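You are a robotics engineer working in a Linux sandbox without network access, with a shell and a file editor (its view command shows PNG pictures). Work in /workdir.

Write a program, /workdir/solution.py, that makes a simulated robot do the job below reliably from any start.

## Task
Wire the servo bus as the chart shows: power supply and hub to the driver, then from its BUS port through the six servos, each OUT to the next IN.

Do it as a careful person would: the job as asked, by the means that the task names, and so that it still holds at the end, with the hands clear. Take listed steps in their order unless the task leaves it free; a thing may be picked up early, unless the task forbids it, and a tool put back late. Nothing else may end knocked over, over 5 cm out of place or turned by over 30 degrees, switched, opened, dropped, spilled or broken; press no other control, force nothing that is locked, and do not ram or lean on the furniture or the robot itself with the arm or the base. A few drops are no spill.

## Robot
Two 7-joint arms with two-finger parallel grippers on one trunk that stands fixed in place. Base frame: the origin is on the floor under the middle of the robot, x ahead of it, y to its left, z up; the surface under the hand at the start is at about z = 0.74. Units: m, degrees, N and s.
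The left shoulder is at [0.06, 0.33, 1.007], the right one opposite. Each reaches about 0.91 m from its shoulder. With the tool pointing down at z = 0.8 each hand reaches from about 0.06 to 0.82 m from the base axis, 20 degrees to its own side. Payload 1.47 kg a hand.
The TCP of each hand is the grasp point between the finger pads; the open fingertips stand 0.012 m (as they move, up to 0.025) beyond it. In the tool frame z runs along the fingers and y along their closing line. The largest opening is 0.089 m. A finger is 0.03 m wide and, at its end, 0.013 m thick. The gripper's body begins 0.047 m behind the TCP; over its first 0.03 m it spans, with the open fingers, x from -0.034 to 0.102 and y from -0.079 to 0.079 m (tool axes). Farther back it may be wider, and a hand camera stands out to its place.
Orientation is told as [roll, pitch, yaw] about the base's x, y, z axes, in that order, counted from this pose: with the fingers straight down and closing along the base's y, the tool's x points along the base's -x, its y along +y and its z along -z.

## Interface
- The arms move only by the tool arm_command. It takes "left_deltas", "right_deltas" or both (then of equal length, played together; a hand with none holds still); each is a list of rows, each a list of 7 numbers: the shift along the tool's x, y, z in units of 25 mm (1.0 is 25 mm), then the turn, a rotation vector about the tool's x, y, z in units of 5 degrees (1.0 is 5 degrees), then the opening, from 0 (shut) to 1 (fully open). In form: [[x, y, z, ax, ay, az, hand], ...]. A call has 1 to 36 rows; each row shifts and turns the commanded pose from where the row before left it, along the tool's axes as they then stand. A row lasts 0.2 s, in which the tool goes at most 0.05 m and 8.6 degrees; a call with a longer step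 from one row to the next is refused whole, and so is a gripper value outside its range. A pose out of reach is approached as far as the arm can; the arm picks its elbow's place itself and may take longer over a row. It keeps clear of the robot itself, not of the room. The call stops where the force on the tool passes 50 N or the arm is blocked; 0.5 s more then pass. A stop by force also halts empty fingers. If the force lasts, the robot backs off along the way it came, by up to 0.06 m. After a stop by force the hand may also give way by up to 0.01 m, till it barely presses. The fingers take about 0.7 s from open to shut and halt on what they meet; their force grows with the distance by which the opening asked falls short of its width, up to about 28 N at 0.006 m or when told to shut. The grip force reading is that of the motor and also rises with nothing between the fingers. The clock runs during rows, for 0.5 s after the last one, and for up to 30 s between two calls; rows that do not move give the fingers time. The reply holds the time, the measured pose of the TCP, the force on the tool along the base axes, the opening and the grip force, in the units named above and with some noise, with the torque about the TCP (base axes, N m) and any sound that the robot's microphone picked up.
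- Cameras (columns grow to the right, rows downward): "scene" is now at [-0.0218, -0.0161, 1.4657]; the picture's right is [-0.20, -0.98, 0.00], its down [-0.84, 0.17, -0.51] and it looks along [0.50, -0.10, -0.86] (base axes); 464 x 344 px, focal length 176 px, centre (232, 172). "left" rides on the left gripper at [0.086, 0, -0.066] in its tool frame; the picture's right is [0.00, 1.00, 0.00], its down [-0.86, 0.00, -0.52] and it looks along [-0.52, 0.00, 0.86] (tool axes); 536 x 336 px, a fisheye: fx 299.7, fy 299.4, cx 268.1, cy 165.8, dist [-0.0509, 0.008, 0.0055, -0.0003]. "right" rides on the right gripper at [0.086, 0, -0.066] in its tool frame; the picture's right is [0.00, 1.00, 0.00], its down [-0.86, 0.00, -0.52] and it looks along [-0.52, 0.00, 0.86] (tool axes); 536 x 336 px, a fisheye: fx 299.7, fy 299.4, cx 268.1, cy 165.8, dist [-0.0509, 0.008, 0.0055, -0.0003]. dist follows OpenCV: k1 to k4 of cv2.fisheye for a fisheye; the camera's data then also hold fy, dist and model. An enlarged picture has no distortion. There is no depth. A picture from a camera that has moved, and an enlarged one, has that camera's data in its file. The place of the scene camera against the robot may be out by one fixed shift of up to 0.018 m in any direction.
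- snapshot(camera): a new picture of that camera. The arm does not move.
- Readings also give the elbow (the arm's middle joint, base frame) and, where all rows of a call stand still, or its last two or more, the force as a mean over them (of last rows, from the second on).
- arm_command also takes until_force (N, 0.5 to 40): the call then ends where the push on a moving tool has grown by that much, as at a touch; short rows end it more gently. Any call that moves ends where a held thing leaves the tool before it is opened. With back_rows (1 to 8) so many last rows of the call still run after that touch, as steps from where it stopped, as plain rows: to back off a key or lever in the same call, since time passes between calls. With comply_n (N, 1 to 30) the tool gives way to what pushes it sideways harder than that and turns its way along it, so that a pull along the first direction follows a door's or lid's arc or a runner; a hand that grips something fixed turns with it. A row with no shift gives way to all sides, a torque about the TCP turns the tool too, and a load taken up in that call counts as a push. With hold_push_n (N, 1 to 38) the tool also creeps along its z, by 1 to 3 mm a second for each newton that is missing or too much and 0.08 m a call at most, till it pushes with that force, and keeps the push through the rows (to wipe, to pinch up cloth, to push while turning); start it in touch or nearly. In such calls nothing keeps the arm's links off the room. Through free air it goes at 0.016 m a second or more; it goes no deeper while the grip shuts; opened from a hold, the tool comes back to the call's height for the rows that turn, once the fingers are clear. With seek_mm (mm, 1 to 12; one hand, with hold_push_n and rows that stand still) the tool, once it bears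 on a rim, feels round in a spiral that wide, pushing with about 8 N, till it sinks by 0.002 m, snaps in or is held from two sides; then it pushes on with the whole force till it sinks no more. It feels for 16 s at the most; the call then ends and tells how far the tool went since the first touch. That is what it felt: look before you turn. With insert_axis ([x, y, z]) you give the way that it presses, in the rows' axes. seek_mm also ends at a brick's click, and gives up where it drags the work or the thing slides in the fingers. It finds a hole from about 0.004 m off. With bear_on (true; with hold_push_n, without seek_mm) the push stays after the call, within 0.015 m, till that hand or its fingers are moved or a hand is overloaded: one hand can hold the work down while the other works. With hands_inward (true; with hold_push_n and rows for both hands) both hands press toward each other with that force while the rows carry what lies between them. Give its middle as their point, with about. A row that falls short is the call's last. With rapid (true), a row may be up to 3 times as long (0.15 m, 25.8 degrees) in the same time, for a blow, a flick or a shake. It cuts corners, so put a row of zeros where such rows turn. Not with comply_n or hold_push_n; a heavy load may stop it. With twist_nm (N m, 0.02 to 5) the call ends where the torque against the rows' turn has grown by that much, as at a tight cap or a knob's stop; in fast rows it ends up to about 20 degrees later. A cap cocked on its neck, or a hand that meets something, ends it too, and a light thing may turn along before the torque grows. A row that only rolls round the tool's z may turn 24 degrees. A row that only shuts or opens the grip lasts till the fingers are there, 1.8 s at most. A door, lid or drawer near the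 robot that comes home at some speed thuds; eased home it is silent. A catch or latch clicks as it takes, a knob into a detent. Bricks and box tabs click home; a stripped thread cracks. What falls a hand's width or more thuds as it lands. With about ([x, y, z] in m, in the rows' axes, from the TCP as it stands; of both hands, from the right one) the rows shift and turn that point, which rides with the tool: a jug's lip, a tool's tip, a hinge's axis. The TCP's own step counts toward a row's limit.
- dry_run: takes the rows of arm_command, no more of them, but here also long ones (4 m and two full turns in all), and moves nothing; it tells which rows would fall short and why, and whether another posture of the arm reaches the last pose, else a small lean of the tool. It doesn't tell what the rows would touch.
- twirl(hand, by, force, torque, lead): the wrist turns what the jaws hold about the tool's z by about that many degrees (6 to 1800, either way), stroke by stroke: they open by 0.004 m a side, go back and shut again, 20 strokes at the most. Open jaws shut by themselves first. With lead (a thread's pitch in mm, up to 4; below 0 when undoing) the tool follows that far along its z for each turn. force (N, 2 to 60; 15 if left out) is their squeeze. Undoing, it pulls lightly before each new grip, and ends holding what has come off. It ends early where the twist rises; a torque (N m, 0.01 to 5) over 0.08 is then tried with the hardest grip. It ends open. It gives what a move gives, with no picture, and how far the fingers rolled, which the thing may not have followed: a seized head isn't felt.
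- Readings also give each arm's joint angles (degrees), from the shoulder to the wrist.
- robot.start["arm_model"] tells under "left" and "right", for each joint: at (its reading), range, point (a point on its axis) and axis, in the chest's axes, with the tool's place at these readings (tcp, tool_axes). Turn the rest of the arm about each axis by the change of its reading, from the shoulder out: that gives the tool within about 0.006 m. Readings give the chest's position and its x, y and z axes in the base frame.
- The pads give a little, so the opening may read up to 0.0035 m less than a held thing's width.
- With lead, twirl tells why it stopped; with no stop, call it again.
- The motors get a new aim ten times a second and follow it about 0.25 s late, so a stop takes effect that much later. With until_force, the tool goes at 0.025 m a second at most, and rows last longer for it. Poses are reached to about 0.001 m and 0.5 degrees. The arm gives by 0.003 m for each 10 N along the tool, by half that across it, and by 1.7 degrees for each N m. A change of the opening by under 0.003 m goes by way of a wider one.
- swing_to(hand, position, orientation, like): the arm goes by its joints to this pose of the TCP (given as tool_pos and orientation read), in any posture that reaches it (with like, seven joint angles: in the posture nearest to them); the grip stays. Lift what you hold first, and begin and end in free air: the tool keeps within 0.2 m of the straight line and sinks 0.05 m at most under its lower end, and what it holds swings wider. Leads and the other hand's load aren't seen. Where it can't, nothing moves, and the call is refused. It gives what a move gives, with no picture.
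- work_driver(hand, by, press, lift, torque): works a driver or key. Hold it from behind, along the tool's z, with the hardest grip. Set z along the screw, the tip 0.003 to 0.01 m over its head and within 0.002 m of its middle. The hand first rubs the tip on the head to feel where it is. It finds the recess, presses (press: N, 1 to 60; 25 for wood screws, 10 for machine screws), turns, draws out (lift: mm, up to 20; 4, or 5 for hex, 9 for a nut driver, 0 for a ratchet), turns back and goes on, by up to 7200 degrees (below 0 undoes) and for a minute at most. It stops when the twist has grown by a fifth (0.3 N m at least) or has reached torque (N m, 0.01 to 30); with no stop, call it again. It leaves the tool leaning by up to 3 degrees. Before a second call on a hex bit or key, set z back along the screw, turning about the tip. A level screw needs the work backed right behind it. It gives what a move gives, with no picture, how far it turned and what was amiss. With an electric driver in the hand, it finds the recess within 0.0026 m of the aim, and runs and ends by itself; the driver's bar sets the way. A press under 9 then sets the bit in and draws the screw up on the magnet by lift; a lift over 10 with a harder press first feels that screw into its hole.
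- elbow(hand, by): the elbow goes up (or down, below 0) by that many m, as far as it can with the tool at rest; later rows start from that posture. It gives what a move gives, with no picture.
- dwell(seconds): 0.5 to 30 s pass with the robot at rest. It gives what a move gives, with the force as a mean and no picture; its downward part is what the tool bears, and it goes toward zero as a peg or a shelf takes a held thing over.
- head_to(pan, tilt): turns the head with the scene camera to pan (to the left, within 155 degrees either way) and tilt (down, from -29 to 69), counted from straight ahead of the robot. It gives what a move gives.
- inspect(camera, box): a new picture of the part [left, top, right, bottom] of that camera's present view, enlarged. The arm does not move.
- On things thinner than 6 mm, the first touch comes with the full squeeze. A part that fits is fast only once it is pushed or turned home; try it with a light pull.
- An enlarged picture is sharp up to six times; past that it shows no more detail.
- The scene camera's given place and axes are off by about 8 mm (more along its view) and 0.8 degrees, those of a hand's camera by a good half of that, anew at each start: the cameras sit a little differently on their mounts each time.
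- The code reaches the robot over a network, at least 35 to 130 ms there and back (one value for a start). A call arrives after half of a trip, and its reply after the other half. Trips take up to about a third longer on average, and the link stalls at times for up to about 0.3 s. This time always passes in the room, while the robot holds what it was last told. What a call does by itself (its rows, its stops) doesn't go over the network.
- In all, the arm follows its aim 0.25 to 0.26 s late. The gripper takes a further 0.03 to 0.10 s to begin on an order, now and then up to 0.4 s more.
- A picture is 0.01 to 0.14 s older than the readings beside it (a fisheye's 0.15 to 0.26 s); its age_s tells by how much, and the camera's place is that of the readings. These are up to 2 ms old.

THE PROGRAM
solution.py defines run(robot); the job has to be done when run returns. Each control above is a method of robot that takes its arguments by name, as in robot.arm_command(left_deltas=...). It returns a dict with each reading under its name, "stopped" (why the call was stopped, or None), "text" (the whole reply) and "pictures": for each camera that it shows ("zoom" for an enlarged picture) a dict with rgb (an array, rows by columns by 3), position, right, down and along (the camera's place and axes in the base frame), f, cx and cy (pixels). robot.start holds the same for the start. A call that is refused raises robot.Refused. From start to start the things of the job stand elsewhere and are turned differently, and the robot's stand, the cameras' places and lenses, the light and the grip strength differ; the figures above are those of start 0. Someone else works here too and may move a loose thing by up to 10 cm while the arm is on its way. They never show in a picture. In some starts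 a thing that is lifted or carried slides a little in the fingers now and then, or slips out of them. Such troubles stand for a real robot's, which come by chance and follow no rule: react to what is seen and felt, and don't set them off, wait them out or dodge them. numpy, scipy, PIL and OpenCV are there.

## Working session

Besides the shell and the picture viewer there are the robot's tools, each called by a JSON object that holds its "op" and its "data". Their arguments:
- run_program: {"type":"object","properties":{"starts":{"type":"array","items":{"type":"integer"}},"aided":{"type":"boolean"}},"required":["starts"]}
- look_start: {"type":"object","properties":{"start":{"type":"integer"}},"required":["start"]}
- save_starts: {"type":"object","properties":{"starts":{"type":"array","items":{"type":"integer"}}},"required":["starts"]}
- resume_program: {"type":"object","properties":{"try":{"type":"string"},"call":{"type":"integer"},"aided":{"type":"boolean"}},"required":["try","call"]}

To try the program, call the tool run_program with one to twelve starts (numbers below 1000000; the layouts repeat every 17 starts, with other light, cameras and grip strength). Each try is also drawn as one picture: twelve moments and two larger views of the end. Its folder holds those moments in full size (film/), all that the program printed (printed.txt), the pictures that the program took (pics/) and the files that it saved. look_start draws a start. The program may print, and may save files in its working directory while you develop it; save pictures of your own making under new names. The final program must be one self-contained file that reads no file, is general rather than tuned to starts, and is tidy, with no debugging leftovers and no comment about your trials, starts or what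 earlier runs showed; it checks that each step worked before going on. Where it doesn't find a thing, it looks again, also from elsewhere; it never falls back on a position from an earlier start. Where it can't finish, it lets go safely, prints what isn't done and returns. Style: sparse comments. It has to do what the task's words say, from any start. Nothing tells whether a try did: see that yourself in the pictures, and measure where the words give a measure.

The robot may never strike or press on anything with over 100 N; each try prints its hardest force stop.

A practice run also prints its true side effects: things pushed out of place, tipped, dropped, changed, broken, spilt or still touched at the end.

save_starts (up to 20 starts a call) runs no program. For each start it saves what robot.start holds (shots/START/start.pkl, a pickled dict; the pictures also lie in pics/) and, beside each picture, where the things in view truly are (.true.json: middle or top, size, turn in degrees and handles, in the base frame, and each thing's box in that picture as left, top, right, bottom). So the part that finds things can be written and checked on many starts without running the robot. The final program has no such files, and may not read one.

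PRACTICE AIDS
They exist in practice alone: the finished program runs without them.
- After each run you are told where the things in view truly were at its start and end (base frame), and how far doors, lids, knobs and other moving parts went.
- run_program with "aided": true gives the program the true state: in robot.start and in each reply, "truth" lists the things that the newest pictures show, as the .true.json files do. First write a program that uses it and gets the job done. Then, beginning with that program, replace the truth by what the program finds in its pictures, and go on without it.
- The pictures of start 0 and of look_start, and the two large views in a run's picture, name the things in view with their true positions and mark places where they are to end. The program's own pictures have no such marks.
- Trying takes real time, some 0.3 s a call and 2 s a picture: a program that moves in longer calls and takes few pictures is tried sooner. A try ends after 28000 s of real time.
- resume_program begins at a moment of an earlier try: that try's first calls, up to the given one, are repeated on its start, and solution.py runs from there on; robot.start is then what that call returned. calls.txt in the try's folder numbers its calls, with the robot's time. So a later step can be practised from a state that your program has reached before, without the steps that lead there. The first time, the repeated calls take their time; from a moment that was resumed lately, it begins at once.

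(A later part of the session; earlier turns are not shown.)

```bash
cd /workdir && cat src/e_job.py | sed -n 1,420p
```

```text
HOVER = 0.10
STAND_OFF = 0.010
LOW_CARRY = 0.024
HIGH_CARRY = PORT_HEIGHT + 0.02
CROSS_LIMIT = 0.22


def demands(hand, stops):
    """How far these poses take the hand across the middle, and its least and greatest turn outward."""
    turns = [SIDE[hand] * np.degrees(np.arctan2(-R[1, 0], -R[0, 0])) for _, R in stops]
    return max(-SIDE[hand] * p[1] for p, _ in stops), min(turns), max(turns)


def effort(hand, stops):
    across, least, _ = demands(hand, stops)
    return int(across > 0.1) + int(across > 0.15) + int(least < -50)


def grasp_pose(plug, pitch, tips):
    """The tool's pose round a plug, with the pads just behind the body's front and their lowest corner at height `tips`."""
    s, c = np.sin(np.radians(-pitch)), np.cos(np.radians(pitch))
    heading = euler(0, 0, plug.yaw)
    p = plug.p + heading[:, 0] * (0.008 - FINGER_REACH * s - 0.015 * c)
    p[2] = tips + FINGER_REACH * c + 0.015 * abs(s)
    return p, tool_axes(0, pitch, plug.yaw)


class Hold:
    """How a plug sits in the tool frame."""

    def __init__(self, plug, pose):
        self.kind, self.p, self.R = plug.kind, pose[1].T @ (plug.p - pose[0]), pose[1].T @ plug.R

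    def plug(self, pose):
        return Plug(self.kind, pose[0] + pose[1] @ self.p, pose[1] @ self.R)

    def pose(self, tip, yaw=0.0):
        """The tool's pose that puts the level plug's tip there."""
        pitch = np.clip(-Plug(self.kind, self.p, DOWN @ self.R).tilt, -30, 3)
        R = tool_axes(0, pitch, yaw)
        return tip - self.plug((np.zeros(3), R)).tip, R


class Job:
    def __init__(self, robot):
        self.rig, self.rail, self.bench, self.active = Rig(robot), None, None, None
        self.view, self.earlier, self.misses, self.sounds_known = None, [], [], 0

    # Moving about

    def rest(self, hand, wound=1):
        return np.array([0.36, 0.40 * SIDE[hand], 1.10]), tool_axes(yaw=10 * wound * SIDE[hand])

    def wound(self, hand):
        return 1 if self.rig.state[hand + "_joint angles"][6] < 0 else -1

    def route(self, hand, p, R):
        """Up, across and down."""
        (here, axes), level = self.rig.aim[hand], self.rail.table + HOVER
        stops = [(np.r_[here[:2], level], axes)] if here[2] < level - 0.002 else []
        return stops + ([(np.r_[p[:2], level], R)] if p[2] < level - 0.002 else []) + [(p, R)]

    def park(self, hand):
        joint = self.rig.state[hand + "_joint angles"][6]
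        yaw = self.rig.state[hand + "_orientation"][2]
        wound = self.wound(hand) if abs(joint) > 90 or abs(yaw) < 30 else np.sign(yaw * SIDE[hand])
        if not self.go(hand, *self.rest(hand, wound)):
            self.rig.move(hand, *self.rest(hand, wound), until_force=8)
        if self.active == hand:
            self.active = None

    def use(self, hand):
        if self.active not in (None, hand):
            self.park(self.active)
        self.active = hand

    def rewind(self, hand, wound):
        self.park(hand)
        self.active = hand
        p, _ = self.rest(hand)
        try:
            self.rig.call("swing_to", hand=hand, position=p.tolist(), orientation=[0, 0, 10 * wound * SIDE[hand]], like=POSTURES[wound])
        except self.rig.robot.Refused:
            return
        self.rig.aim[hand] = self.rig.pose(hand)
        note("rewound", hand, wound, self.rig.state[hand + "_joint angles"])  #dbg

    def ready(self, hand, stops):
        """Whether the hand can go through these poses and up again, if need be from another posture."""
        across, least, most = demands(hand, stops)
        if across > CROSS_LIMIT:
            return False
        self.use(hand)
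        contorted = (np.abs(self.rig.state[hand + "_joint angles"][:3]) > [150, 75, 150]).any()
        suited = not contorted and (least > -50 if self.wound(hand) > 0 else least < -30)
        p, R = stops[-1]
        rise = (np.r_[p[:2], max(p[2], self.rail.table + HOVER + 0.01)], R)
        postures = [-1, 1] if least < -50 else [1] if most > 40 else [1, -1]
        for wound in [None, *postures] if suited else postures:
            if wound:
                self.rewind(hand, wound)
            if self.rig.reaches(hand, [*self.route(hand, *stops[0]), *stops[1:], rise]):
                return True
        return False

    def go(self, hand, p, R, **options):
        return self.rig.follow({hand: self.route(hand, p, R)}, **options)

    def hands_for(self, y):
        first = self.active if self.active and SIDE[self.active] * y > -0.04 else "left" if y > 0 else "right"
        return sorted(HANDS, key=lambda h: h != first)

    # Finding the rail

    def driver_guesses(self):
        """Rough places of the driver, from each camera and then with the head turned."""
        for camera in ("scene", *HANDS):
            yield find_driver(self.rig.snapshot(camera))
        for pan, tilt in ((0, 50), (25, 50), (-25, 50), (0, 35), (0, 65)):
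            self.rig.call("head_to", pan=pan, tilt=tilt)
            yield find_driver(self.rig.snapshot("scene"))

    def close_in(self, guess):
        """Looks down on the driver till it lies where it is expected, and then at its ports."""
        for _ in range(3):
            self.rail = Rail(self.rig, guess)
            guess = find_driver(self.overview(guess[1], "left").picture)
            note("guess", self.rail.origin * 1000, "->", None if guess is None else guess * 1000)  #dbg
            if guess is None:
                return False
            if np.linalg.norm(guess - self.rail.origin) < 0.03:
                self.rail = Rail(self.rig, guess)
                return self.calibrate("left", "driver USB", 95)
        return False

    def find_rail(self):
        rig = self.rig
        rig.width = dict.fromkeys(HANDS, FULL_OPEN)
        rig.follow({h: [self.rest(h, self.wound(h))] for h in HANDS})
        for guess in self.driver_guesses():
            if guess is not None:
                if self.close_in(guess):
                    break
                self.park("left")
        else:
            raise Trouble("the driver was not found")
        self.feel_table("left")
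        name = min((n for n in PORTS if n.startswith("servo")), key=lambda n: abs(self.rail.port(n)[1] + 0.2))
        if not (self.calibrate("right", name, 60) or self.calibrate("right", name, 80)):
            raise Trouble("the servos' ports were not found")
        self.bench = Bench(self.rail)

    def calibrate(self, hand, name, half):
        """Looks at one device's ports from several sides; goes close only once they were seen."""
        rig, rail, seen = self.rig, self.rail, 0
        views = [(-20, 0, -0.08, 0.10, 0.028), (-35, 25, -0.07, 0.08, 0.018), (-30, -20, -0.07, 0.08, 0.012),
                 (-3, -15, -0.055, 0.09, 0.012), (-8, 30, -0.06, 0.09, 0.008), (-20, 0, -0.055, 0.04, 0.005)]
        for index, (pitch, yaw, x, z, span) in enumerate(views):
            if seen < index - 2:
                return False
            names = rail.group(name)
            target = np.mean([rail.port(n) for n in names], 0)
            poses = [(target - R @ [x, 0, z], R) for R in (tool_axes(0, pitch, k * yaw * SIDE[hand]) for k in (1, 0.5, 0, -0.6))]
            self.use(hand)
            pose = next((pose for pose in poses if rig.reaches(hand, [pose])), None)
            if pose is None and not seen and self.ready(hand, poses[:1]):
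                pose = poses[0]
            if pose and rig.move(hand, *pose, settle=5):
                seen += rail.observe(hand, rig.zoom(hand, target, half), names, span if seen else 0.028)
        return seen >= 4

    def feel_table(self, hand):
        rig, rail = self.rig, self.rail
        board = self.overview(rail.port("hub USB")[1], hand)
        room = cv2.distanceTransform(((board.clutter < 0.5) & board.on_table).astype(np.uint8), cv2.DIST_L2, 3) * board.res
        score = np.minimum(room, 0.05) - 0.1 * np.linalg.norm((board.grid - rail.port("hub USB") + 0.12 * AHEAD)[..., :2], axis=-1)
        score[board.grid[..., 0] > rail.origin[0] - 0.07] = -1
        spot = board.grid[np.unravel_index(score.argmax(), score.shape)]
        rig.width[hand] = 0.015
        above = (np.r_[spot[:2], rail.table + FINGER_REACH + 0.012], tool_axes())
        if self.ready(hand, [above]) and self.go(hand, *above, settle=4):
            if not rig.shift(hand, -0.02 * UP, step=0.001, until_force=3):
                level = rig.pose(hand)[0][2] - FINGER_REACH + 0.0001 * max(rig.force(hand)[2], 0)
                note("table", level, rail.table)  #dbg
                if abs(level - rail.table) < 0.0035:
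                    rail.felt = level
                    rail.fit()

    # Looking at the leads

    def overview(self, y, hand=None, back=0.0):
        rig, rail = self.rig, self.rail
        for hand in 2 * ([hand] if hand else self.hands_for(y)):
            rig.width[hand] = FULL_OPEN
            for pitch, aside in ((16, 0), (12, 0), (8, 0.02), (4, 0.04), (0, 0.07), (-4, 0.1)):
                R = tool_axes(0, pitch, 0)
                eye = np.array([rail.origin[0] - 0.215 - back - 0.004 * (16 - pitch), y + aside * SIDE[hand], rail.table + 0.355])
                p = eye - R @ rig.lens[hand][1]
                if rig.stretch(hand, p, R) < FULL_STRETCH:
                    break
            if self.ready(hand, [(p, R)]) and self.go(hand, p, R, settle=3):
                face = rail.origin[0]
                return Board(rig.snapshot(hand), rail, [face - 0.36, y - 0.27], [face + 0.03, y + 0.27], 0.001, rig.fingers(hand))
        raise Trouble("no hand gets a view of the leads")

    def survey(self, link, y=None, back=0.0):
        """Looks at the leads before this link's ports, or elsewhere along the rail; traces the link before it too."""
        links = LINKS[max(LINKS.index(link) - 1, 0):LINKS.index(link) + 2]
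        view = Survey(self.bench, self.overview(self.bench.middle(link) if y is None else y, back=back), links, self.earlier)
        self.earlier = view.loose
        return view

    # Handling a plug

    def carry_route(self, start, hold, goal, height):
        level = self.rail.table + height
        p, R = hold.pose(goal.tip, goal.yaw)
        return [(start[0] + UP * (level - hold.plug(start).p[2]), start[1]), (p + UP * (level - goal.tip[2]), R), (p, R)]

    def before_port(self, name):
        plug = self.bench.in_port(name)
        return Plug(plug.kind, plug.p - (NOSES[plug.kind][0] + STAND_OFF) * AHEAD, plug.R, port=name)

    def plan(self, plug, goal):
        """A hand and a pitch with which the plug can be taken and brought to the goal."""
        rig, rail, options = self.rig, self.rail, []
        for hand in self.hands_for((plug.p[1] + 2 * goal.p[1]) / 3):
            for pitch in (0, -4, -8, -12, -16):
                p, R = grasp_pose(plug, pitch, plug.p[2] - 0.003)
                hold = Hold(plug, (p, R))
                stops = [(np.r_[p[:2], rail.table + HOVER], R), (p, R), *self.carry_route((p, R), hold, goal, HIGH_CARRY)]
                if goal.port:
                    stops.append(hold.pose(rail.port(goal.port) + 0.012 * AHEAD))
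                clearance = min(rail.clearance(*s, BODIES[plug.kind][0] + 0.009) for s in stops[:3])
                if max(rig.stretch(hand, *s) for s in stops) < FULL_STRETCH and clearance > 0.0005:
                    options.append((hand, pitch, stops))
                    break
        options.sort(key=lambda o: (self.misses.count((o[0], goal.port)), effort(o[0], o[2]) + (o[1] < -8)))
        return next(((hand, pitch) for hand, pitch, stops in options if self.ready(hand, stops)), None)

    def close_look(self, hand, plug):
        rig = self.rig
        picture = rig.zoom(hand, plug.p, 75)
        board = Board(picture, self.rail, plug.p - 0.055, plug.p + 0.055, 0.0004, rig.fingers(hand))
        found = board.match(plug.kind, board.maps_without(plug.kind), plug.p, 0.01, plug.yaw + np.arange(-16, 17, 4))
        fitted = refine(picture, found, [0.0015, 0.001, 0.0015, 6, 6, 3])
        note("close", found.p * 1000, found.yaw, found.score, "fit", (fitted.p - found.p) * 1000, np.degrees(rotvec_of(found.R.T @ fitted.R)), fitted.score, "covered", covered(picture, fitted), "beside", board.beside(fitted))  #dbg
        debug_fit(picture, fitted)  #dbg
        return (fitted, board) if found.score > 0.5 else (None, board)

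    def land(self, hand, p, R, slack):
        """Lowers the fingers to a pose, or to within `slack` of it."""
        rig = self.rig
        rig.move(hand, p, R, step=0.005, until_force=3.5)
        off = rig.pose(hand)[0] - p
        landed = np.linalg.norm(off[:2]) < 0.005 and off[2] < slack
        if landed and rig.state["stopped"]:
            rig.shift(hand, 0.001 * UP)
        return landed

    def come_down(self, hand, p, R, slack):
        self.rig.move(hand, np.r_[p[:2], self.rail.table + HOVER - 0.008], R, settle=1)
        return self.land(hand, p, R, slack)

    def shove(self, hand, plug, p, R, slack, landings):
        """Lands further back or ahead and slides up to the plug, shoving aside what lies by it. Returns the plug as it then lies."""
        rig, ahead = self.rig, euler(0, 0, plug.yaw)[:, 0]
        for q in (p + offset * ahead for offset in landings):
            if self.rail.clearance(q, R, rig.width[hand]) > 0.002:
                note("LAND", (q - p) @ ahead)  #dbg
                above = rig.aim[hand][0] + 0.01 * UP
                rig.follow({hand: [(above, R), (np.r_[q[:2], above[2]], R)]}, step=0.005, settle=0, until_force=4)
                if self.land(hand, q, R, slack):
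                    break
        else:
            return None
        for _ in range(3):
            if not rig.move(hand, np.r_[p[:2], rig.aim[hand][0][2]], R, step=0.004, settle=3, until_force=4):
                break
            picture = rig.zoom(hand, plug.p, 55)
            seen = max((refine(picture, Plug(plug.kind, plug.point(x), plug.R), [0.001, 0.002, 0.002, 2, 2, 4], flanks=0.0)
                        for x in (-0.005, 0, 0.005)), key=lambda fit: fit.score)
            moved = ahead * (ahead @ (picture.at_height(picture.project(seen.p), plug.p[2]) - plug.p))
            note("shoved", moved @ ahead * 1000, seen.score)  #dbg
            debug_fit(picture, seen)  #dbg
            p, plug = p + moved, Plug(plug.kind, plug.p + moved, plug.R)
            if np.linalg.norm(moved) < 0.0015:
                return plug
        return None

    def clasp(self, hand, plug):
        """Shuts the fingers on the plug. Returns how it sits in the hand."""
        rig = self.rig
        rig.grip(hand, 0.0)
        if not self.holding(hand, plug.kind):
            rig.grip(hand, min(rig.opening(hand) + 0.006, 0.03))
            return None
        p, R = rig.pose(hand)
        level = Plug(plug.kind, plug.p - R[:, 1] * (R[:, 1] @ (plug.p - p)), euler(0, plug.tilt, rig.state[hand + "_orientation"][2]))
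        return Hold(level, (p, R))

    def take(self, hand, view, plug, pitch):
        """Looks at a loose plug from close by and grips it, with no other cable between the fingers."""
        rig, rail = self.rig, self.rail
        rig.width[hand] = 0.026
        p, R = grasp_pose(plug, pitch, rail.table)
        if not self.go(hand, np.r_[p[:2], rail.table + HOVER], R, settle=3):
            return None
        plug, board = self.close_look(hand, plug)
        if plug is None or self.bench.blocked(plug):
            return None
        if (covered(board.picture, plug) > 0.03 or plug.score < 0.65) and self.bench.tries(plug) < 2:
            return None
        plug.R = plug.R @ euler(0, -2.5, 0)
        pitch += max(plug.tilt, -12) if plug.tilt < -6 else 0
        width, low = BODIES[plug.kind][0], grasp_pose(plug, pitch, rail.table + 0.003)
        gap = next((g for g in (0.005, 0.0035, 0.0025) if board.beside(plug, g) < 8 and rail.clearance(*low, width + 2 * g) > 0), None)
        rig.width[hand], tips = width + 2 * (gap or 0.0035), 0.003 if gap else 0.0048
        p, R = grasp_pose(plug, pitch, rail.table + tips)
        if not self.come_down(hand, p, R, 0.0075 - tips):
            plug = self.shove(hand, plug, p, R, 0.0075 - tips, view.landings(plug, board))
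        hold = plug and self.clasp(hand, plug)
        if hold and plug.tip[0] > rail.origin[0] - 0.014:
            rig.shift(hand, (rail.origin[0] - 0.016 - plug.tip[0]) * AHEAD, step=0.004, until_force=4)
        if hold and gap != 0.005:
            rig.shift(hand, 0.016 * UP, step=0.005, until_force=4)
            hold, good, _ = self.check_hold(hand, hold)
            if not good:
                self.set_down(hand)
                return None
        return hold

    def holding(self, hand, kind):
        return -0.0025 < self.rig.opening(hand) - BODIES[kind][0] < 0.0015

    def carry(self, hand, hold, goal, height=HIGH_CARRY):
        """Brings the plug to the goal, or until its cable catches on something."""
        rig = self.rig
        *across, last = self.carry_route(rig.aim[hand], hold, goal, height)
        if not rig.follow({hand: across}, step=0.005, settle=0, until_force=4):
            return False
        return rig.move(hand, *last, step=0.005, settle=3, until_force=4) or not goal.port

    def check_hold(self, hand, hold):
        """How the plug really sits in the hand, and whether it is held alone."""
        rig = self.rig
        expected = hold.plug(rig.pose(hand))
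        picture = rig.zoom(hand, expected.point(0.005), 55)
        plug = refine(picture, expected, [0.001, 0.001, 0.003, 0.5, 7, 0.5], flanks=0.0)
        note("hold", hold.p * 1000, "->", Hold(plug, rig.pose(hand)).p * 1000, "tilt", expected.tilt, plug.tilt, plug.score, "covered", covered(picture, plug))  #dbg
        debug_fit(picture, plug)  #dbg
        good = self.holding(hand, hold.kind) and plug.score > 0.55 and covered(picture, plug) < 0.08
        return Hold(plug, rig.pose(hand)), good, picture

    def depth(self, hand, hold, port):
        """How far the plug still is from the bottom of the port."""
        return NOSES[hold.kind][0] - (hold.plug(self.rig.pose(hand)).tip - port)[0]

    def push_home(self, hand, hold, port, seek):
        """Pushes the plug into the port. Returns whether it snapped."""
        rig, since = self.rig, len(self.rig.sounds)
        rig.shift(hand, (self.depth(hand, hold, port) + 0.012) * AHEAD, step=0.002, until_force=15)
        note("pushed", (hold.plug(rig.pose(hand)).tip - port) * 1000, "of", NOSES[hold.kind][0] * 1000)  #dbg
        if not rig.heard("snap", since) and (seek or self.depth(hand, hold, port) < 0.004):
            rig.call("arm_command", **{hand + "_deltas": [[0.0] * 7] * 3}, hold_push_n=16, seek_mm=4,
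                     insert_axis=(rig.pose(hand)[1].T @ AHEAD).tolist())
            rig.aim[hand] = rig.pose(hand)
            note("sought", (hold.plug(rig.pose(hand)).tip - port) * 1000, rig.state["stopped"])  #dbg
        return rig.heard("snap", since)

    def stands_pull(self, hand, hold, port):
        rig, since = self.rig, len(self.rig.sounds)
        if self.depth(hand, hold, port) > 0.0015:
            return False
        rig.move(hand, rig.pose(hand)[0] - 0.006 * AHEAD, step=0.0005, until_force=5)
        note("pulled", self.depth(hand, hold, port) * 1000, rig.state["stopped"])  #dbg
        return bool(rig.state["stopped"]) and self.depth(hand, hold, port) < 0.0015 and not rig.heard("pop", since)

    def back_out(self, hand, hold, port):
        way = NOSES[hold.kind][0] - self.depth(hand, hold, port) + STAND_OFF
        self.rig.shift(hand, -way * AHEAD, step=0.003, settle=3, until_force=25)

    def sight(self, hand, hold, name):
        """How the plug sits in the hand, None if badly, and where the port's rim is. Steps back if the plug hides the rim."""
        port = self.rail.port(name)
        for look in range(3):
            if look:
                self.rig.shift(hand, -0.005 * AHEAD, step=0.005, settle=3, until_force=8)
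            hold, good, picture = self.check_hold(hand, hold)
            offset, sure = peak(rim_scores(picture, hold.kind, port, 0.0035, 1e-4), 1e-4)
            note("rim", offset * 1000, sure)  #dbg
            if sure > 0.45 or not good:
                return hold if good else None, port + offset
        return hold, port

    def insert(self, hand, hold, name):
        """Brings the plug from before its port home."""
        rig = self.rig
        for attempt in range(3):
            hold, port = self.sight(hand, hold, name)
            if not hold:
                break
            p, R = hold.pose(port - 0.004 * AHEAD)
            rig.move(hand, p + 0.5 * (rig.aim[hand][0] - rig.pose(hand)[0]), R, step=0.004, settle=1, until_force=8)
            if self.push_home(hand, hold, port, seek=attempt > 0) or attempt == 2 and self.stands_pull(hand, hold, port):
                return True
            self.back_out(hand, hold, port)
            rig.move(hand, *hold.pose(port - STAND_OFF * AHEAD), step=0.005, settle=3, until_force=8)
        return False

    def let_go(self, hand):
        """Opens a little, and further if the plug turns and stays pinched."""
        rig = self.rig
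        for _ in range(4):
            rig.grip(hand, min(rig.opening(hand) + 0.004, FULL_OPEN))
            if rig.opening(hand) < rig.width[hand] + 0.0015:
                break
```

```bash
cd /workdir && sed -n 420,710p src/e_job.py
```

```text
    def set_down(self, hand):
        rig = self.rig
        rig.move(hand, np.r_[rig.aim[hand][0][:2], self.rail.table + FINGER_REACH + 0.003], step=0.005, until_force=4)
        self.let_go(hand)

    def put_down(self, hand, hold, goal, height=HIGH_CARRY):
        rig = self.rig
        if rig.opening(hand) > 0.006 and not self.carry(hand, hold, goal, height) and rig.opening(hand) > 0.006:
            self.ease(hand)
            return self.set_down(hand)
        self.let_go(hand)

    def ease(self, hand):
        """Gives way to a cable that pulls at the hand."""
        rig = self.rig
        for _ in range(3):
            pull = rig.force(hand) * [1, 1, 0]
            p, R = rig.pose(hand)
            p = p + 0.012 * unit(pull)
            if np.linalg.norm(pull) < 1.5 or self.rail.clearance(p, R, rig.opening(hand)) < 0.012:
                break
            note("EASE", pull)  #dbg
            rig.move(hand, p, R, step=0.005, settle=3, until_force=3)

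    def withdraw(self, hand):
        """A little back and then straight up, so that no cable stays hooked on a finger."""
        rig, level = self.rig, self.rail.table + HOVER + 0.01
        p, R = rig.pose(hand)
        if p[2] < level - 0.015 and self.rail.clearance(p, R, rig.opening(hand)) < 0.01:
            rig.move(hand, p - 0.003 * AHEAD, step=0.003, settle=1)
        for _ in range(4):
            p = rig.aim[hand][0]
            if p[2] > level - 0.015 or rig.move(hand, np.r_[p[:2], level], step=0.005, until_force=4):
                break
            if rig.state["stopped"]:
                note("HOOKED")  #dbg
                self.ease(hand)
                if rig.pose(hand)[0][2] > self.rail.table + PORT_HEIGHT + FINGER_REACH + 0.01:
                    rig.grip(hand, 0.008)

    def tow(self, view, plug):
        """Pinches the plug's cable where there is room and draws the plug clear along the table."""
        rig, rail = self.rig, self.rail
        for piece, pull in view.towing_moves(plug)[:8]:
            options = []
            for hand, pitch in itertools.product(self.hands_for(piece.p[1]), (0, -10)):
                p, R = grasp_pose(piece, pitch, rail.table)
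                stops = [(np.r_[p[:2], rail.table + 0.075], R), (p, R), (p + 0.003 * UP, R), (p + np.r_[pull, 0.003], R)]
                if max(rig.stretch(hand, *s) for s in stops) < FULL_STRETCH and min(rail.clearance(*s, 0.016) for s in stops) > 0.001:
                    options.append((hand, stops))
            for hand, stops in sorted(options, key=lambda o: effort(*o)):
                if self.ready(hand, stops):
                    note("=== tow", plug.p * 1000, plug.yaw, "at", piece.p * 1000, piece.yaw, "by", pull * 1000)  #dbg
                    self.bench.tried.append(piece)
                    self.drag(hand, stops)
                    return True
        return False

    def drag(self, hand, stops):
        rig, (above, (p, R), *way) = self.rig, stops
        rig.width[hand] = 0.016
        if self.go(hand, *above, settle=2):
            rig.move(hand, p - 0.002 * UP, R, step=0.004, until_force=3)
        if np.linalg.norm(rig.pose(hand)[0] - p) < 0.005:
            rig.grip(hand, 0.0)
            if 0.001 < rig.opening(hand) < 0.009 and not rig.follow({hand: way}, step=0.005, until_force=3):
                rig.shift(hand, 0.015 * unit(way[0][0] - rig.aim[hand][0]), step=0.005, until_force=3)
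            rig.grip(hand, 0.014)
        self.withdraw(hand)

    def bring(self, view, plug, goal):
        """Takes the plug to a spot or into a port. One that cannot be taken is towed clear instead."""
        bench, tries = self.bench, self.bench.tries(plug)
        note("=== plug", plug.p * 1000, plug.yaw, "->", goal.port or goal.p * 1000, "trapped", view.trapped(plug), "tries", tries)  #dbg
        for other in view.loose:
            if np.linalg.norm(other.p - plug.p) < 0.025 and bench.tries(other) < tries and not view.trapped(other):
                return self.bring(view, other, view.free_spot(other))
        towing = tries % 3 != 2 if view.trapped(plug) else tries % 2
        if not (towing and self.tow(view, plug)):
            for place in () if bench.blocked(plug) else view.stages(plug, goal):
                plan = self.plan(plug, place)
                if plan:
                    if place is not goal: note("=== stage", place.p * 1000, place.yaw)  #dbg
                    self.pick_and_place(view, plug, place, *plan)
                    break
            else:
                if not towing:
                    self.tow(view, plug)
        bench.tried.append(plug)

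    def pick_and_place(self, view, plug, goal, hand, pitch):
        hold = self.take(hand, view, plug, pitch)
        if not hold: note("FAIL take")  #dbg
        if hold and not goal.port:
            way = np.linspace(plug.p, goal.p, 20)
            self.put_down(hand, hold, goal, LOW_CARRY if view.board.read(view.wired, way, 1.0).min() > 0.03 else HIGH_CARRY)
        elif hold and self.carry(hand, hold, goal) and self.insert(hand, hold, goal.port):
            self.bench.seated.add(goal.port)
            self.bench.tested.add(goal.port)
            self.let_go(hand)
        elif hold:
            note("FAIL insert")  #dbg
            self.misses.append((hand, goal.port))
            self.put_down(hand, hold, view.free_spot(plug))
        self.withdraw(hand)

    # Checking the plugs in their ports

    def look_at_seats(self, names):
        """The plug that sits in each of one device's ports, None for an empty port."""
        rig, rail, found = self.rig, self.rail, {}
        middle = np.mean([rail.port(n) for n in names], 0)
        for hand, pitch in itertools.product(self.hands_for(middle[1]), (0, -10, -20)):
            pose = (np.r_[middle[0] - 0.04, middle[1], rail.table + HOVER + 0.005], tool_axes(0, pitch, 0))
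            if len(found) == len(names) or rig.stretch(hand, *pose) > FULL_STRETCH or not self.ready(hand, [pose]):
                continue
            rig.width[hand] = FULL_OPEN
            self.go(hand, *pose, settle=4)
            picture = rig.zoom(hand, middle - 0.015 * AHEAD, int(50 + 1800 * abs(rail.port(names[0])[1] - middle[1])))
            for name in set(names) - set(found):
                plug = plug_in_port(picture, self.bench.in_port(name))
                rim = peak(rim_scores(picture, PORTS[name][0], rail.port(name), 0.002, 1e-4), 1e-4)[1]
                if plug:
                    plug.p = picture.at_height(picture.project(plug.point(0.011)), rail.port(name)[2]) - 0.011 * plug.R[:, 0]
                if plug and plug.score > 0.65 or rim > 0.5:
                    found[name] = plug if plug and plug.score > 0.65 else None
                note("seat", name, *(((self.bench.in_port(name).p - plug.p) * 1000, "yaw", plug.yaw, "tilt", plug.tilt, "score", plug.score) if plug else ()), "rim", rim)  #dbg
                debug_fit(picture, plug or self.bench.in_port(name), name)  #dbg
        return {n: found.get(n, self.bench.in_port(n)) for n in names}

    def grip_seated(self, plug):
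        """Grips a plug in its port, the further back the more it sits askew."""
        place = Plug(plug.kind, plug.point(-0.018 * abs(plug.R[1, 0])), euler(0, 0, plug.yaw))
        plan = self.plan(place, self.before_port(plug.port))
        if not plan:
            return None, None
        hand, pitch = plan
        self.rig.width[hand] = BODIES[plug.kind][0] + 0.005
        p, R = grasp_pose(place, pitch, plug.p[2] - 0.002)
        self.go(hand, np.r_[p[:2], self.rail.table + HOVER], R)
        hold = self.come_down(hand, p, R, 0.003) and self.clasp(hand, Plug(plug.kind, plug.p, place.R))
        if not hold:
            self.withdraw(hand)
        return hand, hold

    def lay_aside(self, hand, hold, name):
        plug = self.bench.in_port(name)
        self.bench.seated.discard(name)
        aside = 0.0 if any(name == link[0] for link in LINKS) else -0.03
        self.put_down(hand, hold, Plug(plug.kind, np.r_[plug.p[:2] + [-0.14, aside], self.rail.table + 0.006], plug.R))
        self.withdraw(hand)

    def reseat(self, plug):
        note("=== reseat", plug.port)  #dbg
        port = self.rail.port(plug.port)
        hand, hold = self.grip_seated(plug)
        if not hold:
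            return
        out = np.clip(self.depth(hand, hold, port), 0.001, 0.006)
        self.rig.move(hand, *hold.pose(port + (NOSES[plug.kind][0] - out) * AHEAD), step=0.001, until_force=10)
        if not (self.push_home(hand, hold, port, seek=False) or self.stands_pull(hand, hold, port)):
            self.back_out(hand, hold, port)
            if not self.insert(hand, hold, plug.port):
                return self.lay_aside(hand, hold, plug.port)
        self.let_go(hand)
        self.withdraw(hand)
        self.bench.tested.add(plug.port)

    def check_seats(self):
        """Looks at every plug that was seated; pushes loose ones home, and forgets those that are gone."""
        bench = self.bench
        if self.rig.heard("pop", self.sounds_known):
            bench.tested.clear()
        self.sounds_known = len(self.rig.sounds)
        groups = {tuple(n for n in self.rail.group(name) if n in bench.seated) for name in bench.seated}
        for names in sorted(groups, key=lambda g: -PORTS[g[0]][1]):
            for _ in range(3):
                plugs = self.look_at_seats(names)
                bench.seated -= {n for n in names if not plugs[n]}
                loose = [p for p in plugs.values() if p and not bench.home(p)]
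                for plug in loose:
                    self.reseat(plug)
                names = [p.port for p in loose if p.port in bench.seated]
                if not names:
                    break

    # Wiring

    def confirm(self, link):
        """Follows the cable from one of the link's ports to the other. A plug of the wrong lead is pulled out again."""
        bench, against = self.bench, 0
        after = LINKS[min(LINKS.index(link) + 1, len(LINKS) - 1)]
        middle = bench.middle(link)
        for y, back in (((middle + 2 * bench.middle(after)) / 3, 0), (middle + 0.06, 0.02), (middle - 0.06, -0.03)):
            self.view = self.survey(link, y, back)
            if self.view.joined(link):
                return True
            against += any(p.mate and p.doubt < 0.3 for p in map(self.view.fixed.get, link))
        note("=== unconfirmed", link, against)  #dbg
        return against < 2

    def step(self, link, shuffling):
        """One move toward wiring this link."""
        bench = self.bench
        view, self.view = self.view or self.survey(link), None
        lead = view.lead_for(link)
        inside = [p for p in view.intruders(link, lead or ()) if bench.tries(p) < 3 and (lead or p.kind != kind_of(link))]
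        if inside and shuffling:
            _, plug, spot = min((view.clearing_move(p, link, inside) for p in inside), key=lambda move: move[0])
            return self.bring(view, plug, spot)
        for aside in (0.06, -0.12, 0.28, -0.36, 0.52, -0.6, 0.76):
            y = bench.middle(link) + aside
            if not lead and bench.middle(LINKS[-1]) - 0.13 < y < bench.middle(LINKS[0]) + 0.2:
                view = self.survey(link, y, 0.04)
                lead = view.lead_for(link)
        if not lead:
            return self.check_seats()
        if len(lead) == 1:
            return self.bring(view, lead[0], self.before_port(next(n for n in link if n not in bench.seated)))
        stuck = [p for p in lead if view.trapped(p)]
        if stuck and shuffling:
            return self.bring(view, stuck[0], view.free_spot(stuck[0]))
        first = view.first_plug(lead, link)
        if not first and shuffling:
            return self.bring(view, lead[1], view.staging_spot(lead[1], link))
        plug, name = first or (lead[0], link[0])
        self.bring(view, plug, self.before_port(name))

    def wire(self, link):
        bench = self.bench
        for move in range(24):
            missing = [n for n in link if n not in bench.seated]
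            self.step(link, shuffling=move < 12)
            if self.rig.heard("pop", self.sounds_known):
                self.check_seats()
            if link in bench.wired():
                if self.confirm(link):
                    return
                self.view = None
                hand, hold = self.grip_seated(bench.in_port(missing[0]))
                if hold:
                    self.back_out(hand, hold, self.rail.port(missing[0]))
                    self.lay_aside(hand, hold, missing[0])
        raise Trouble(f"{link[0]} to {link[1]} could not be plugged in")

    def wire_all(self):
        for _ in range(len(LINKS) + 6):
            todo = [link for link in LINKS if link not in self.bench.wired()]
            if not todo:
                self.check_seats()
                if len(self.bench.wired()) == len(LINKS):
                    return
            else:
                if LINKS[LINKS.index(todo[0]):] != todo:
                    self.view = None
                self.wire(todo[0])

    def finish(self):
        """Sets down whatever is held and takes both hands away."""
        self.view = None
        for hand in sorted(HANDS, key=lambda h: h != self.active) if self.rail else ():
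            if self.rig.width[hand] == 0:
                self.set_down(hand)
            self.withdraw(hand)
            self.park(hand)


def run(robot):
    job = Job(robot)
    for _ in range(2):
        try:
            if not job.bench:
                job.find_rail()
            job.wire_all()
            break
        except Exception as trouble:
            note(_tb.format_exc())  #dbg
            print(f"Interrupted: {trouble}.")
        finally:
            job.finish()
    for link in LINKS:
        if not job.bench or link not in job.bench.wired():
            print(f"Not wired: {link[0]} to {link[1]}.")
```

```bash
cd /workdir && cat src/d_layout.py; cat src/dev.py; cat build.sh
```

```text
LOOP_DEPTHS = {"power": 0.145, "usb": 0.165, "servo": 0.125}


def relu(x):
    return np.maximum(x, 0)


def kind_of(link):
    return PORTS[link[0]][0]


class Bench:
    """What is known of the wiring so far."""

    def __init__(self, rail):
        self.rail, self.seated, self.tested, self.loops, self.tried = rail, set(), set(), {}, []

    def wired(self):
        return [link for link in LINKS if self.seated.issuperset(link)]

    def in_port(self, name):
        return Plug(PORTS[name][0], self.rail.port(name) - AHEAD * BODY_LENGTH / 2, np.eye(3), 1.0, name)

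    def home(self, plug):
        """Whether a plug seen in its port sits straight and fully in."""
        gap = (self.in_port(plug.port).p - plug.p)[0]
        return abs(plug.yaw) < 5 and gap < (0.0035 if plug.port in self.tested else 0.002)

    def middle(self, link):
        return float(np.mean([self.rail.port(n)[1] for n in link]))

    def loop(self, link):
        """The outline of the link's lead: as seen, or else as it is likely to hang."""
        a, b = (self.rail.port(n)[:2] for n in link)
        if link in self.loops and link in self.wired():
            return np.vstack([a, b, self.loops[link]])
        t = np.linspace(0.01, np.pi - 0.01, 20)[:, None]
        depth = 0.03 + (LOOP_DEPTHS[kind_of(link)] - 0.03) * np.sin(t) ** 0.7
        return np.vstack([a, b, (a + b) / 2 + (a - b) / 2 * np.cos(t) - [1, 0] * depth])

    def overhang(self, plug, names, length=0.036):
        """The distance from the fingers round this plug to what stands `length` out of these ports."""
        if not names:
            return np.inf
        points = np.array([self.rail.port(n) - d * AHEAD for n in names for d in np.linspace(0, length, 12)])
        x, y, _ = ((points - plug.p) @ euler(0, 0, plug.yaw)).T
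        return float(np.hypot(relu(abs(x + 0.007) - 0.015), relu(abs(y) - 0.033)).min() - 0.007)

    def blocked(self, plug):
        return self.overhang(plug, self.seated) < 0.001

    def tries(self, plug):
        return sum(plug.kind == t.kind and plug.lies_as(t, 0.008) for t in self.tried)


class Survey:
    """What one overview shows, and which move is best on it."""

    def __init__(self, bench, board, links, earlier):
        self.bench, self.board, self.face = bench, board, bench.rail.origin[0]
        self.fixed = {n: bench.in_port(n) for link in links for n in link if n in bench.seated}
        self.loose = []
        for kind in BODIES:
            missing = sum(n not in bench.seated for link in LINKS for n in link if kind_of(link) == kind)
            plugs = board.plugs(kind, [bench.in_port(n) for n in bench.seated]) if missing else []
            plugs = sorted(plugs, key=lambda p: 0.04 * bench.tries(p) - p.score)[:missing]
            ends = [p for p in self.fixed.values() if p.kind == kind] + plugs
            board.pair(ends, earlier)
            if kind != "servo" and len(ends) == 2 and not ends[0].mate and min(p.score for p in ends) > 0.56:
                for a, b in (ends, ends[::-1]):
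                    a.mate, a.side = b, 1 if a.p[1] > b.p[1] else -1
            self.loose += [p for p in plugs if p.mate or p.score > 0.62]
        for link in links:
            if self.joined(link) and len(self.fixed[link[0]].path) > 30:
                bench.loops[link] = self.raised(self.fixed[link[0]])
        self.wired = board.outside([bench.loop(link) for link in bench.wired()])
        spots = board.grid[::12, ::12, :2].reshape(-1, 2)
        depth, along = self.face - spots[:, 0], spots[:, 1] - bench.rail.origin[1]
        self.spots = spots[(depth > 0.04) & (depth < 0.21) & (along < 0.3) & (along > -0.66)]
        debug_board(self)  #dbg

    def joined(self, link):
        return all(n in self.fixed for n in link) and self.fixed[link[0]].mate is self.fixed[link[1]]

    def raised(self, plug):
        """A wired lead's path, allowing for how high it hangs."""
        eye, sag = self.board.picture.position, 0.008 if plug.kind == "servo" else 0.028
        rise = PORT_HEIGHT - 0.006 - sag * np.sin(np.linspace(0, np.pi, len(plug.path)))[:, None] ** 2
        return plug.path + (eye[:2] - plug.path) * rise / (eye[2] - self.board.z)

    def margin(self, plug, field):
        return float(self.board.read(field, np.array([plug.point(x) for x in (-0.022, -0.008, 0.006, 0.018)]), 1.0).min())

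    def trapped(self, plug):
        """Whether the plug cannot be lifted without taking a plugged-in cable along."""
        if self.bench.blocked(plug) or self.margin(plug, self.wired) < 0.008:
            return True
        hanging = [self.raised(p)[:len(p.path) - 15] for p in self.fixed.values() if p.mate and not p.mate.port]
        return any(np.linalg.norm(path - plug.point(x)[:2], axis=1).min() < 0.011 for path in hanging for x in (-0.018, -0.005, 0.008))

    def landings(self, plug, board):
        """Where else along the plug the fingers may come down, first where least lies in their way."""
        places = {d: Plug(plug.kind, plug.point(d), plug.R) for d in (-0.012, -0.022, -0.032, 0.014, 0.026)}
        free = [d for d, place in places.items() if not self.trapped(place)]
        return sorted(free, key=lambda d: board.beside(places[d], 0.0035) + 1000 * abs(d))[:3]

    def intruders(self, link, lead=()):
        zone = self.board.outside([self.bench.loop(link)])
        return [p for p in self.loose if p not in lead and (self.margin(p, zone) < 0.02 or self.bench.overhang(p, link, 0.045) < 0.002)]

    def awkward(self, plug):
        return (0.04 * self.trapped(plug) + 0.02 * self.bench.tries(plug) + 0.0001 * min(self.board.beside(plug), 150)
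                + 0.1 * min(covered(self.board.picture, plug), 0.2))

    def lead_for(self, link):
        """The loose plugs that are to go into this link's ports, the left one first."""
        bench = self.bench
        for name in link:
            if name in bench.seated:
                mate = self.fixed[name].mate
                return (mate,) if mate and not mate.port else None
        inside, options = self.intruders(link), []
        for plug in self.loose:
            if plug.kind == kind_of(link) and plug.mate and not plug.mate.port and plug.side > 0:
                lead = (plug, plug.mate)
                way = np.mean([np.linalg.norm(p.p - bench.in_port(n).p) for p, n in zip(lead, link)])
                left = (plug.p[1] + plug.mate.p[1]) / 2 - bench.middle(link)
                cost = 0.2 * way - 0.25 * min(left, 0.05) + 0.1 * plug.doubt + sum(self.awkward(p) - 0.03 * (p in inside) for p in lead)
                options.append((cost, lead))
        return min(options, key=lambda o: o[0])[1] if options else None

    def first_plug(self, lead, link):
        """The plug and port to begin with, such that the other plug stays free; None if the lead lies badly for both."""
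        options = []
        for (plug, name), mate in zip(zip(lead, link), lead[::-1]):
            port = self.bench.in_port(name).p
            apart = np.linalg.norm((mate.p - port)[:2])
            place = port + (mate.p - port) * min(1, (0.62 * CABLES[plug.kind] + 0.02) / apart)
            place[0] += 0.15 * relu(min(port[0] - plug.p[0], port[0] - place[0]))
            after = Plug(plug.kind, place, mate.R)
            if (abs(plug.p[1] - port[1]) < 0.25 and plug.side * (port[1] - place[1]) > 0.02 and self.bench.overhang(after, [name]) > 0.002
                    and self.margin(after, self.wired) > (0.02 if plug.side > 0 else 0.055)):
                crowd = relu(0.05 - self.board.read(self.room(plug), place[None] - [0, 0.02 * plug.side, 0], 1.0)[0])
                options.append((self.awkward(plug) + 0.5 * crowd + 0.005 * (plug.side < 0), plug, name))
        return min(options, key=lambda o: o[0])[1:] if options else None

    def room(self, plug):
        """Each cell's distance from everything but this plug's lead."""
        board = self.board
        clutter = (((board.clutter > 0.4) | ~board.seen) & (board.grid[..., 0] > self.face - 0.275)).astype(np.uint8)
        clutter[:, [0, -1]] = 1
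        for p in filter(None, (plug, plug.mate)):
            for line, width in ((board.flatten(np.array([p.point(-TAIL), p.tip])), 20), (p.path, 9)):
                cv2.polylines(clutter, [board.cells(line)[:, ::-1].astype(np.int32)], False, 0, width)
        return cv2.distanceTransform(1 - clutter, cv2.DIST_L2, 3) * board.res

    def spot_costs(self, plug, links):
        """What it costs to lay the plug at each spot, which should be clear of these links' loops."""
        read, spots, room = self.board.read, self.spots, self.room(plug)
        zone = self.board.outside([self.bench.loop(link) for link in links])
        travel = np.linalg.norm(spots - plug.p[:2], axis=1)
        way = plug.p[:2] + np.linspace(0.1, 1, 40)[:, None, None] * (spots - plug.p[:2])
        behind = spots - np.linspace(0.03, 0.11, 12)[:, None, None] * [1, 0]
        clear = np.minimum(read(zone, spots + [0.018, 0], 1.0), read(zone, spots - [0.02, 0], 1.0))
        return (0.003 + 0.04 * travel + relu(0.03 - read(room, spots - [0.005, 0])) + 0.02 * (read(room, behind) < 0.006).mean(0)
                + 0.4 * travel * (read(room, way) < 0.005).mean(0) + 5 * relu(np.where(spots[:, 0] > self.face - 0.08, 0.05, 0.03) - clear))

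    def lying_at(self, plug, spot):
        return Plug(plug.kind, np.r_[spot, self.bench.rail.table + BODIES[plug.kind][1] / 2], np.eye(3))

    def free_spot(self, plug, near=None):
        costs = self.spot_costs(plug, self.bench.wired()) + (self.spots[:, 0] > self.face - 0.075)
        if near:
            costs += 0.1 * abs(self.spots[:, 1] - near.p[1])
        if plug.mate:
            apart = self.spots - plug.mate.p[:2]
            costs += relu(np.linalg.norm(apart, axis=1) - 0.65 * CABLES[plug.kind]) + relu(0.045 - plug.side * apart[:, 1])
        return self.lying_at(plug, self.spots[costs.argmin()])

    def stages(self, plug, goal):
        """The goal, and then places on the way there, in case no hand can make the whole move."""
        yield goal
        for spot, yaw in ((self.free_spot(plug, goal), 0), (self.free_spot(plug), 0), (self.free_spot(plug), plug.yaw / 2)):
            if np.linalg.norm(spot.p - plug.p) > 0.03 or abs(yaw - plug.yaw) > 20:
                yield Plug(plug.kind, spot.p, euler(0, 0, yaw))

    def staging_spot(self, plug, link):
        """Where the lead's right plug should lie while its left one is plugged in."""
        x, y = self.spots.T
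        way = np.linalg.norm(self.spots - plug.p[:2], axis=1)
        aside = y - self.bench.rail.port(link[1])[1] + 0.015
        costs = (self.spot_costs(plug, self.bench.wired()) + 0.3 * abs(aside) + (x > self.face - 0.08)
                 + 0.5 * (way > 0.12) * relu(x - self.face + 0.165) + relu(way - 0.45) + relu(y - plug.mate.p[1] + 0.045))
        return self.lying_at(plug, self.spots[costs.argmin()])

    def clearing_move(self, plug, link, inside):
        """The cost of laying this plug's lead clear of the link's loop, and the plug and spot to begin with."""
        bench = self.bench
        later = [other for other in LINKS[LINKS.index(link) + 1:] if kind_of(other) == plug.kind] or [link]
        links = bench.wired() + LINKS[:max(LINKS.index(later[0]), LINKS.index(link) + 1)]
        lead = sorted([plug] + [plug.mate] * bool(plug.mate and not plug.mate.port), key=lambda p: -p.side)
        places, costs = [], []
        for p in lead:
            goal = bench.middle(later[0]) - 0.025 + 0.024 * p.side
            places.append(np.vstack([p.p[:2], self.spots]))
            costs.append(np.r_[1.0 * (p in inside), self.spot_costs(p, links)] + 0.03 * abs(places[-1][:, 1] - goal))
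        if len(lead) == 1:
            k = 1 + costs[0][1:].argmin()
            return costs[0][k] + 0.03 + self.awkward(plug), plug, self.lying_at(plug, places[0][k])
        apart = places[0][:, None] - places[1]
        total = (costs[0][:, None] + costs[1] + 5 * relu(0.042 - apart[..., 1]) + 0.05 * relu(apart[..., 1] - 0.06)
                 + 0.03 * abs(apart[..., 0]) + 5 * relu(np.linalg.norm(apart, axis=2) - 0.55 * CABLES[plug.kind]))
        total[0, 0] = np.inf
        i, j = np.unravel_index(total.argmin(), total.shape)
        moves = [(min(apart[a, b, 1], 0.05) - self.awkward(lead[n]), lead[n], places[n][k])
                 for n, k, a, b in ((0, i, i, 0), (1, j, 0, j)) if k]
        _, first, spot = max(moves, key=lambda m: m[0])
        return total[i, j] + self.awkward(first), first, self.lying_at(first, spot)

    def towing_moves(self, plug):
        """Pieces of the plug's cable that can be pinched, the best first, each with the pull that frees the plug."""
        board, bench, path, options = self.board, self.bench, plug.path, []
        lengths = np.linalg.norm(self.spots - plug.p[:2], axis=1)
        costs = self.spot_costs(plug, bench.wired()) + (lengths < 0.04) + (self.spots[:, 0] > self.face - 0.075)
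        for i in range(3, min(len(path) - 3, 36)):
            away = unit(path[i + 3] - path[i - 3])
            if away @ plug.R[:2, 0] > 0.4:
                break
            R = euler(0, 0, (np.degrees(np.arctan2(away[1], away[0])) + 90) % 180 - 90)
            piece = Plug(plug.kind, np.r_[path[i], board.z] + 0.007 * R[:, 0], R)
            pulls = self.spots - plug.p[:2]
            total = costs + (0.01 + 0.002 * i) * (1 - unit(pulls) @ away) + relu(self.face - 0.28 - path[i, 0] - pulls[:, 0])
            if plug.mate and plug.mate.port:
                free = CABLES[plug.kind] - 0.004 * i - 0.05
                total += 3 * relu(np.linalg.norm(path[i] + pulls - plug.mate.point(-TAIL - 0.03)[:2], axis=1) - free)
            crowd = board.area(board.clutter, piece, (-0.024, 0.010), (0.0045, 0.018))
            cost = (0.0002 * crowd + 0.0005 * i + 0.00005 * abs(piece.yaw) + 0.03 * bench.tries(piece)
                    + 3 * relu(0.02 - self.margin(piece, self.wired)))
            if not bench.blocked(piece):
                options.append((cost + total.min(), piece, pulls[total.argmin()]))
        return [o[1:] for o in sorted(options, key=lambda o: o[0])]


import pickle as _pickle, time as _time, traceback as _tb
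_T0 = [_time.time()]
_ROB = [None]
def note(*a):
    def f(x):
        if isinstance(x, (float, np.floating)): return f"{x:.4g}"
        if isinstance(x, (np.ndarray, list, tuple)): return "[" + " ".join(f(y) for y in x) + "]"
        return str(x)
    r = _ROB[0]
    print(f"#{r.n if r else 0}/p{r.np if r else 0} {_time.time() - _T0[0]:.0f}s", *[f(x) for x in a], flush=True)
def draw_board(B,plugs,scale=1):
    im=np.ascontiguousarray(B.rgb[...,::-1]).copy(); im[~B.seen]//=3
    im=cv2.resize(im,None,fx=scale,fy=scale,interpolation=cv2.INTER_CUBIC)
    P=lambda xy:((B.cells(xy)[...,::-1]+0.5)*scale*16).astype(np.int32)
    for p in plugs:
        pts=np.array([[.011,.0065,0],[.02,0,0],[.011,-.0065,0],[-.011,-.0065,0],[-.011,.0065,0]])
        cv2.polylines(im,[P(B.flatten(p.p+pts@p.R.T))],True,(0,255,0) if p.mate else (255,0,255),1,cv2.LINE_AA,4)
        if p.path is not None and (p.side>0 or not p.mate): [cv2.circle(im,tuple(int(c) for c in q),10,(255,255,0),-1,cv2.LINE_AA,4) for q in P(p.path)[::2]]
    im=im[::-1,::-1].copy()
    for p in plugs:
        u,v=np.array(im.shape[1::-1])-P(B.flatten(p.p))//16
        cv2.putText(im,f"{p.score*100:.0f}",(int(u)+8,int(v)),0,0.35,(0,0,0),1,cv2.LINE_AA)
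    return im
def draw_fit(pic,plug,im=None,col=(0,255,0)):
    im=np.ascontiguousarray(pic.rgb[...,::-1]).copy() if im is None else im
    pts,n,_=plug.outline(pic); uv=pic.project(plug.p+pts@plug.R.T)
    for (u,v),k in zip(uv,n): cv2.circle(im,(int(u*16),int(v*16)),20,col,-1,cv2.LINE_AA,4)
    return im
def _save(tag, im):
    r = _ROB[0]; cv2.imwrite(f"d{r.n if r else 0:04d}_{tag}.jpg", im, [cv2.IMWRITE_JPEG_QUALITY, 90])
def debug_board(view):
    im = draw_board(view.board, list(view.fixed.values()) + view.loose)
    im[(abs(view.wired - 0.008) < 0.0005)[::-1, ::-1]] = (0, 200, 255)
    _save("board", im)
_FITS = []
def debug_fit(picture, plug, name=""):
    _FITS.append((_ROB[0].n if _ROB[0] else 0, picture.position, picture.axes, plug.kind, plug.p, plug.R, plug.score, name))
    _save(name.replace(" ", "") + ("seat" if name else "fit"), draw_fit(picture, plug)[::-1, ::-1])
class _Recorder:
    def __init__(self, robot):
        self._r, self.start, self.Refused, self.log, self.n, self.np = robot, robot.start, robot.Refused, [], 0, 0
        self.log.append(("start", {}, robot.start))
    def __getattr__(self, name):
        def call(**kw):
            try:
                r = getattr(self._r, name)(**kw)
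            except self.Refused as e:
                self.log.append((name, kw, {"refused": str(e)})); note("REFUSED", name, str(e)); raise
            self.n += 1
            s = dict(r); s["pictures"] = {}
            for c, p in r["pictures"].items():
                self.np += 1
                s["pictures"][c] = dict(p, rgb=cv2.imencode(".png", p["rgb"])[1])
            self.log.append((name, kw, s))
            return r
        return call
_run = run
def run(robot):
    rec = _Recorder(robot); _ROB[0] = rec; _T0[0] = _time.time()
    try:
        _run(rec)
    except Exception:
        print("CRASH"); print(_tb.format_exc())
    finally:
        _pickle.dump(rec.log, open("log.pkl", "wb"))
        _pickle.dump(_FITS, open("fits.pkl", "wb"))
        print(" " * 3000)
#!/bin/bash
# usage: build.sh parts...   (dev build)
cd /workdir; cat "$@" src/dev.py > solution.py; python3 -c "import ast;ast.parse(open('solution.py').read())"
```

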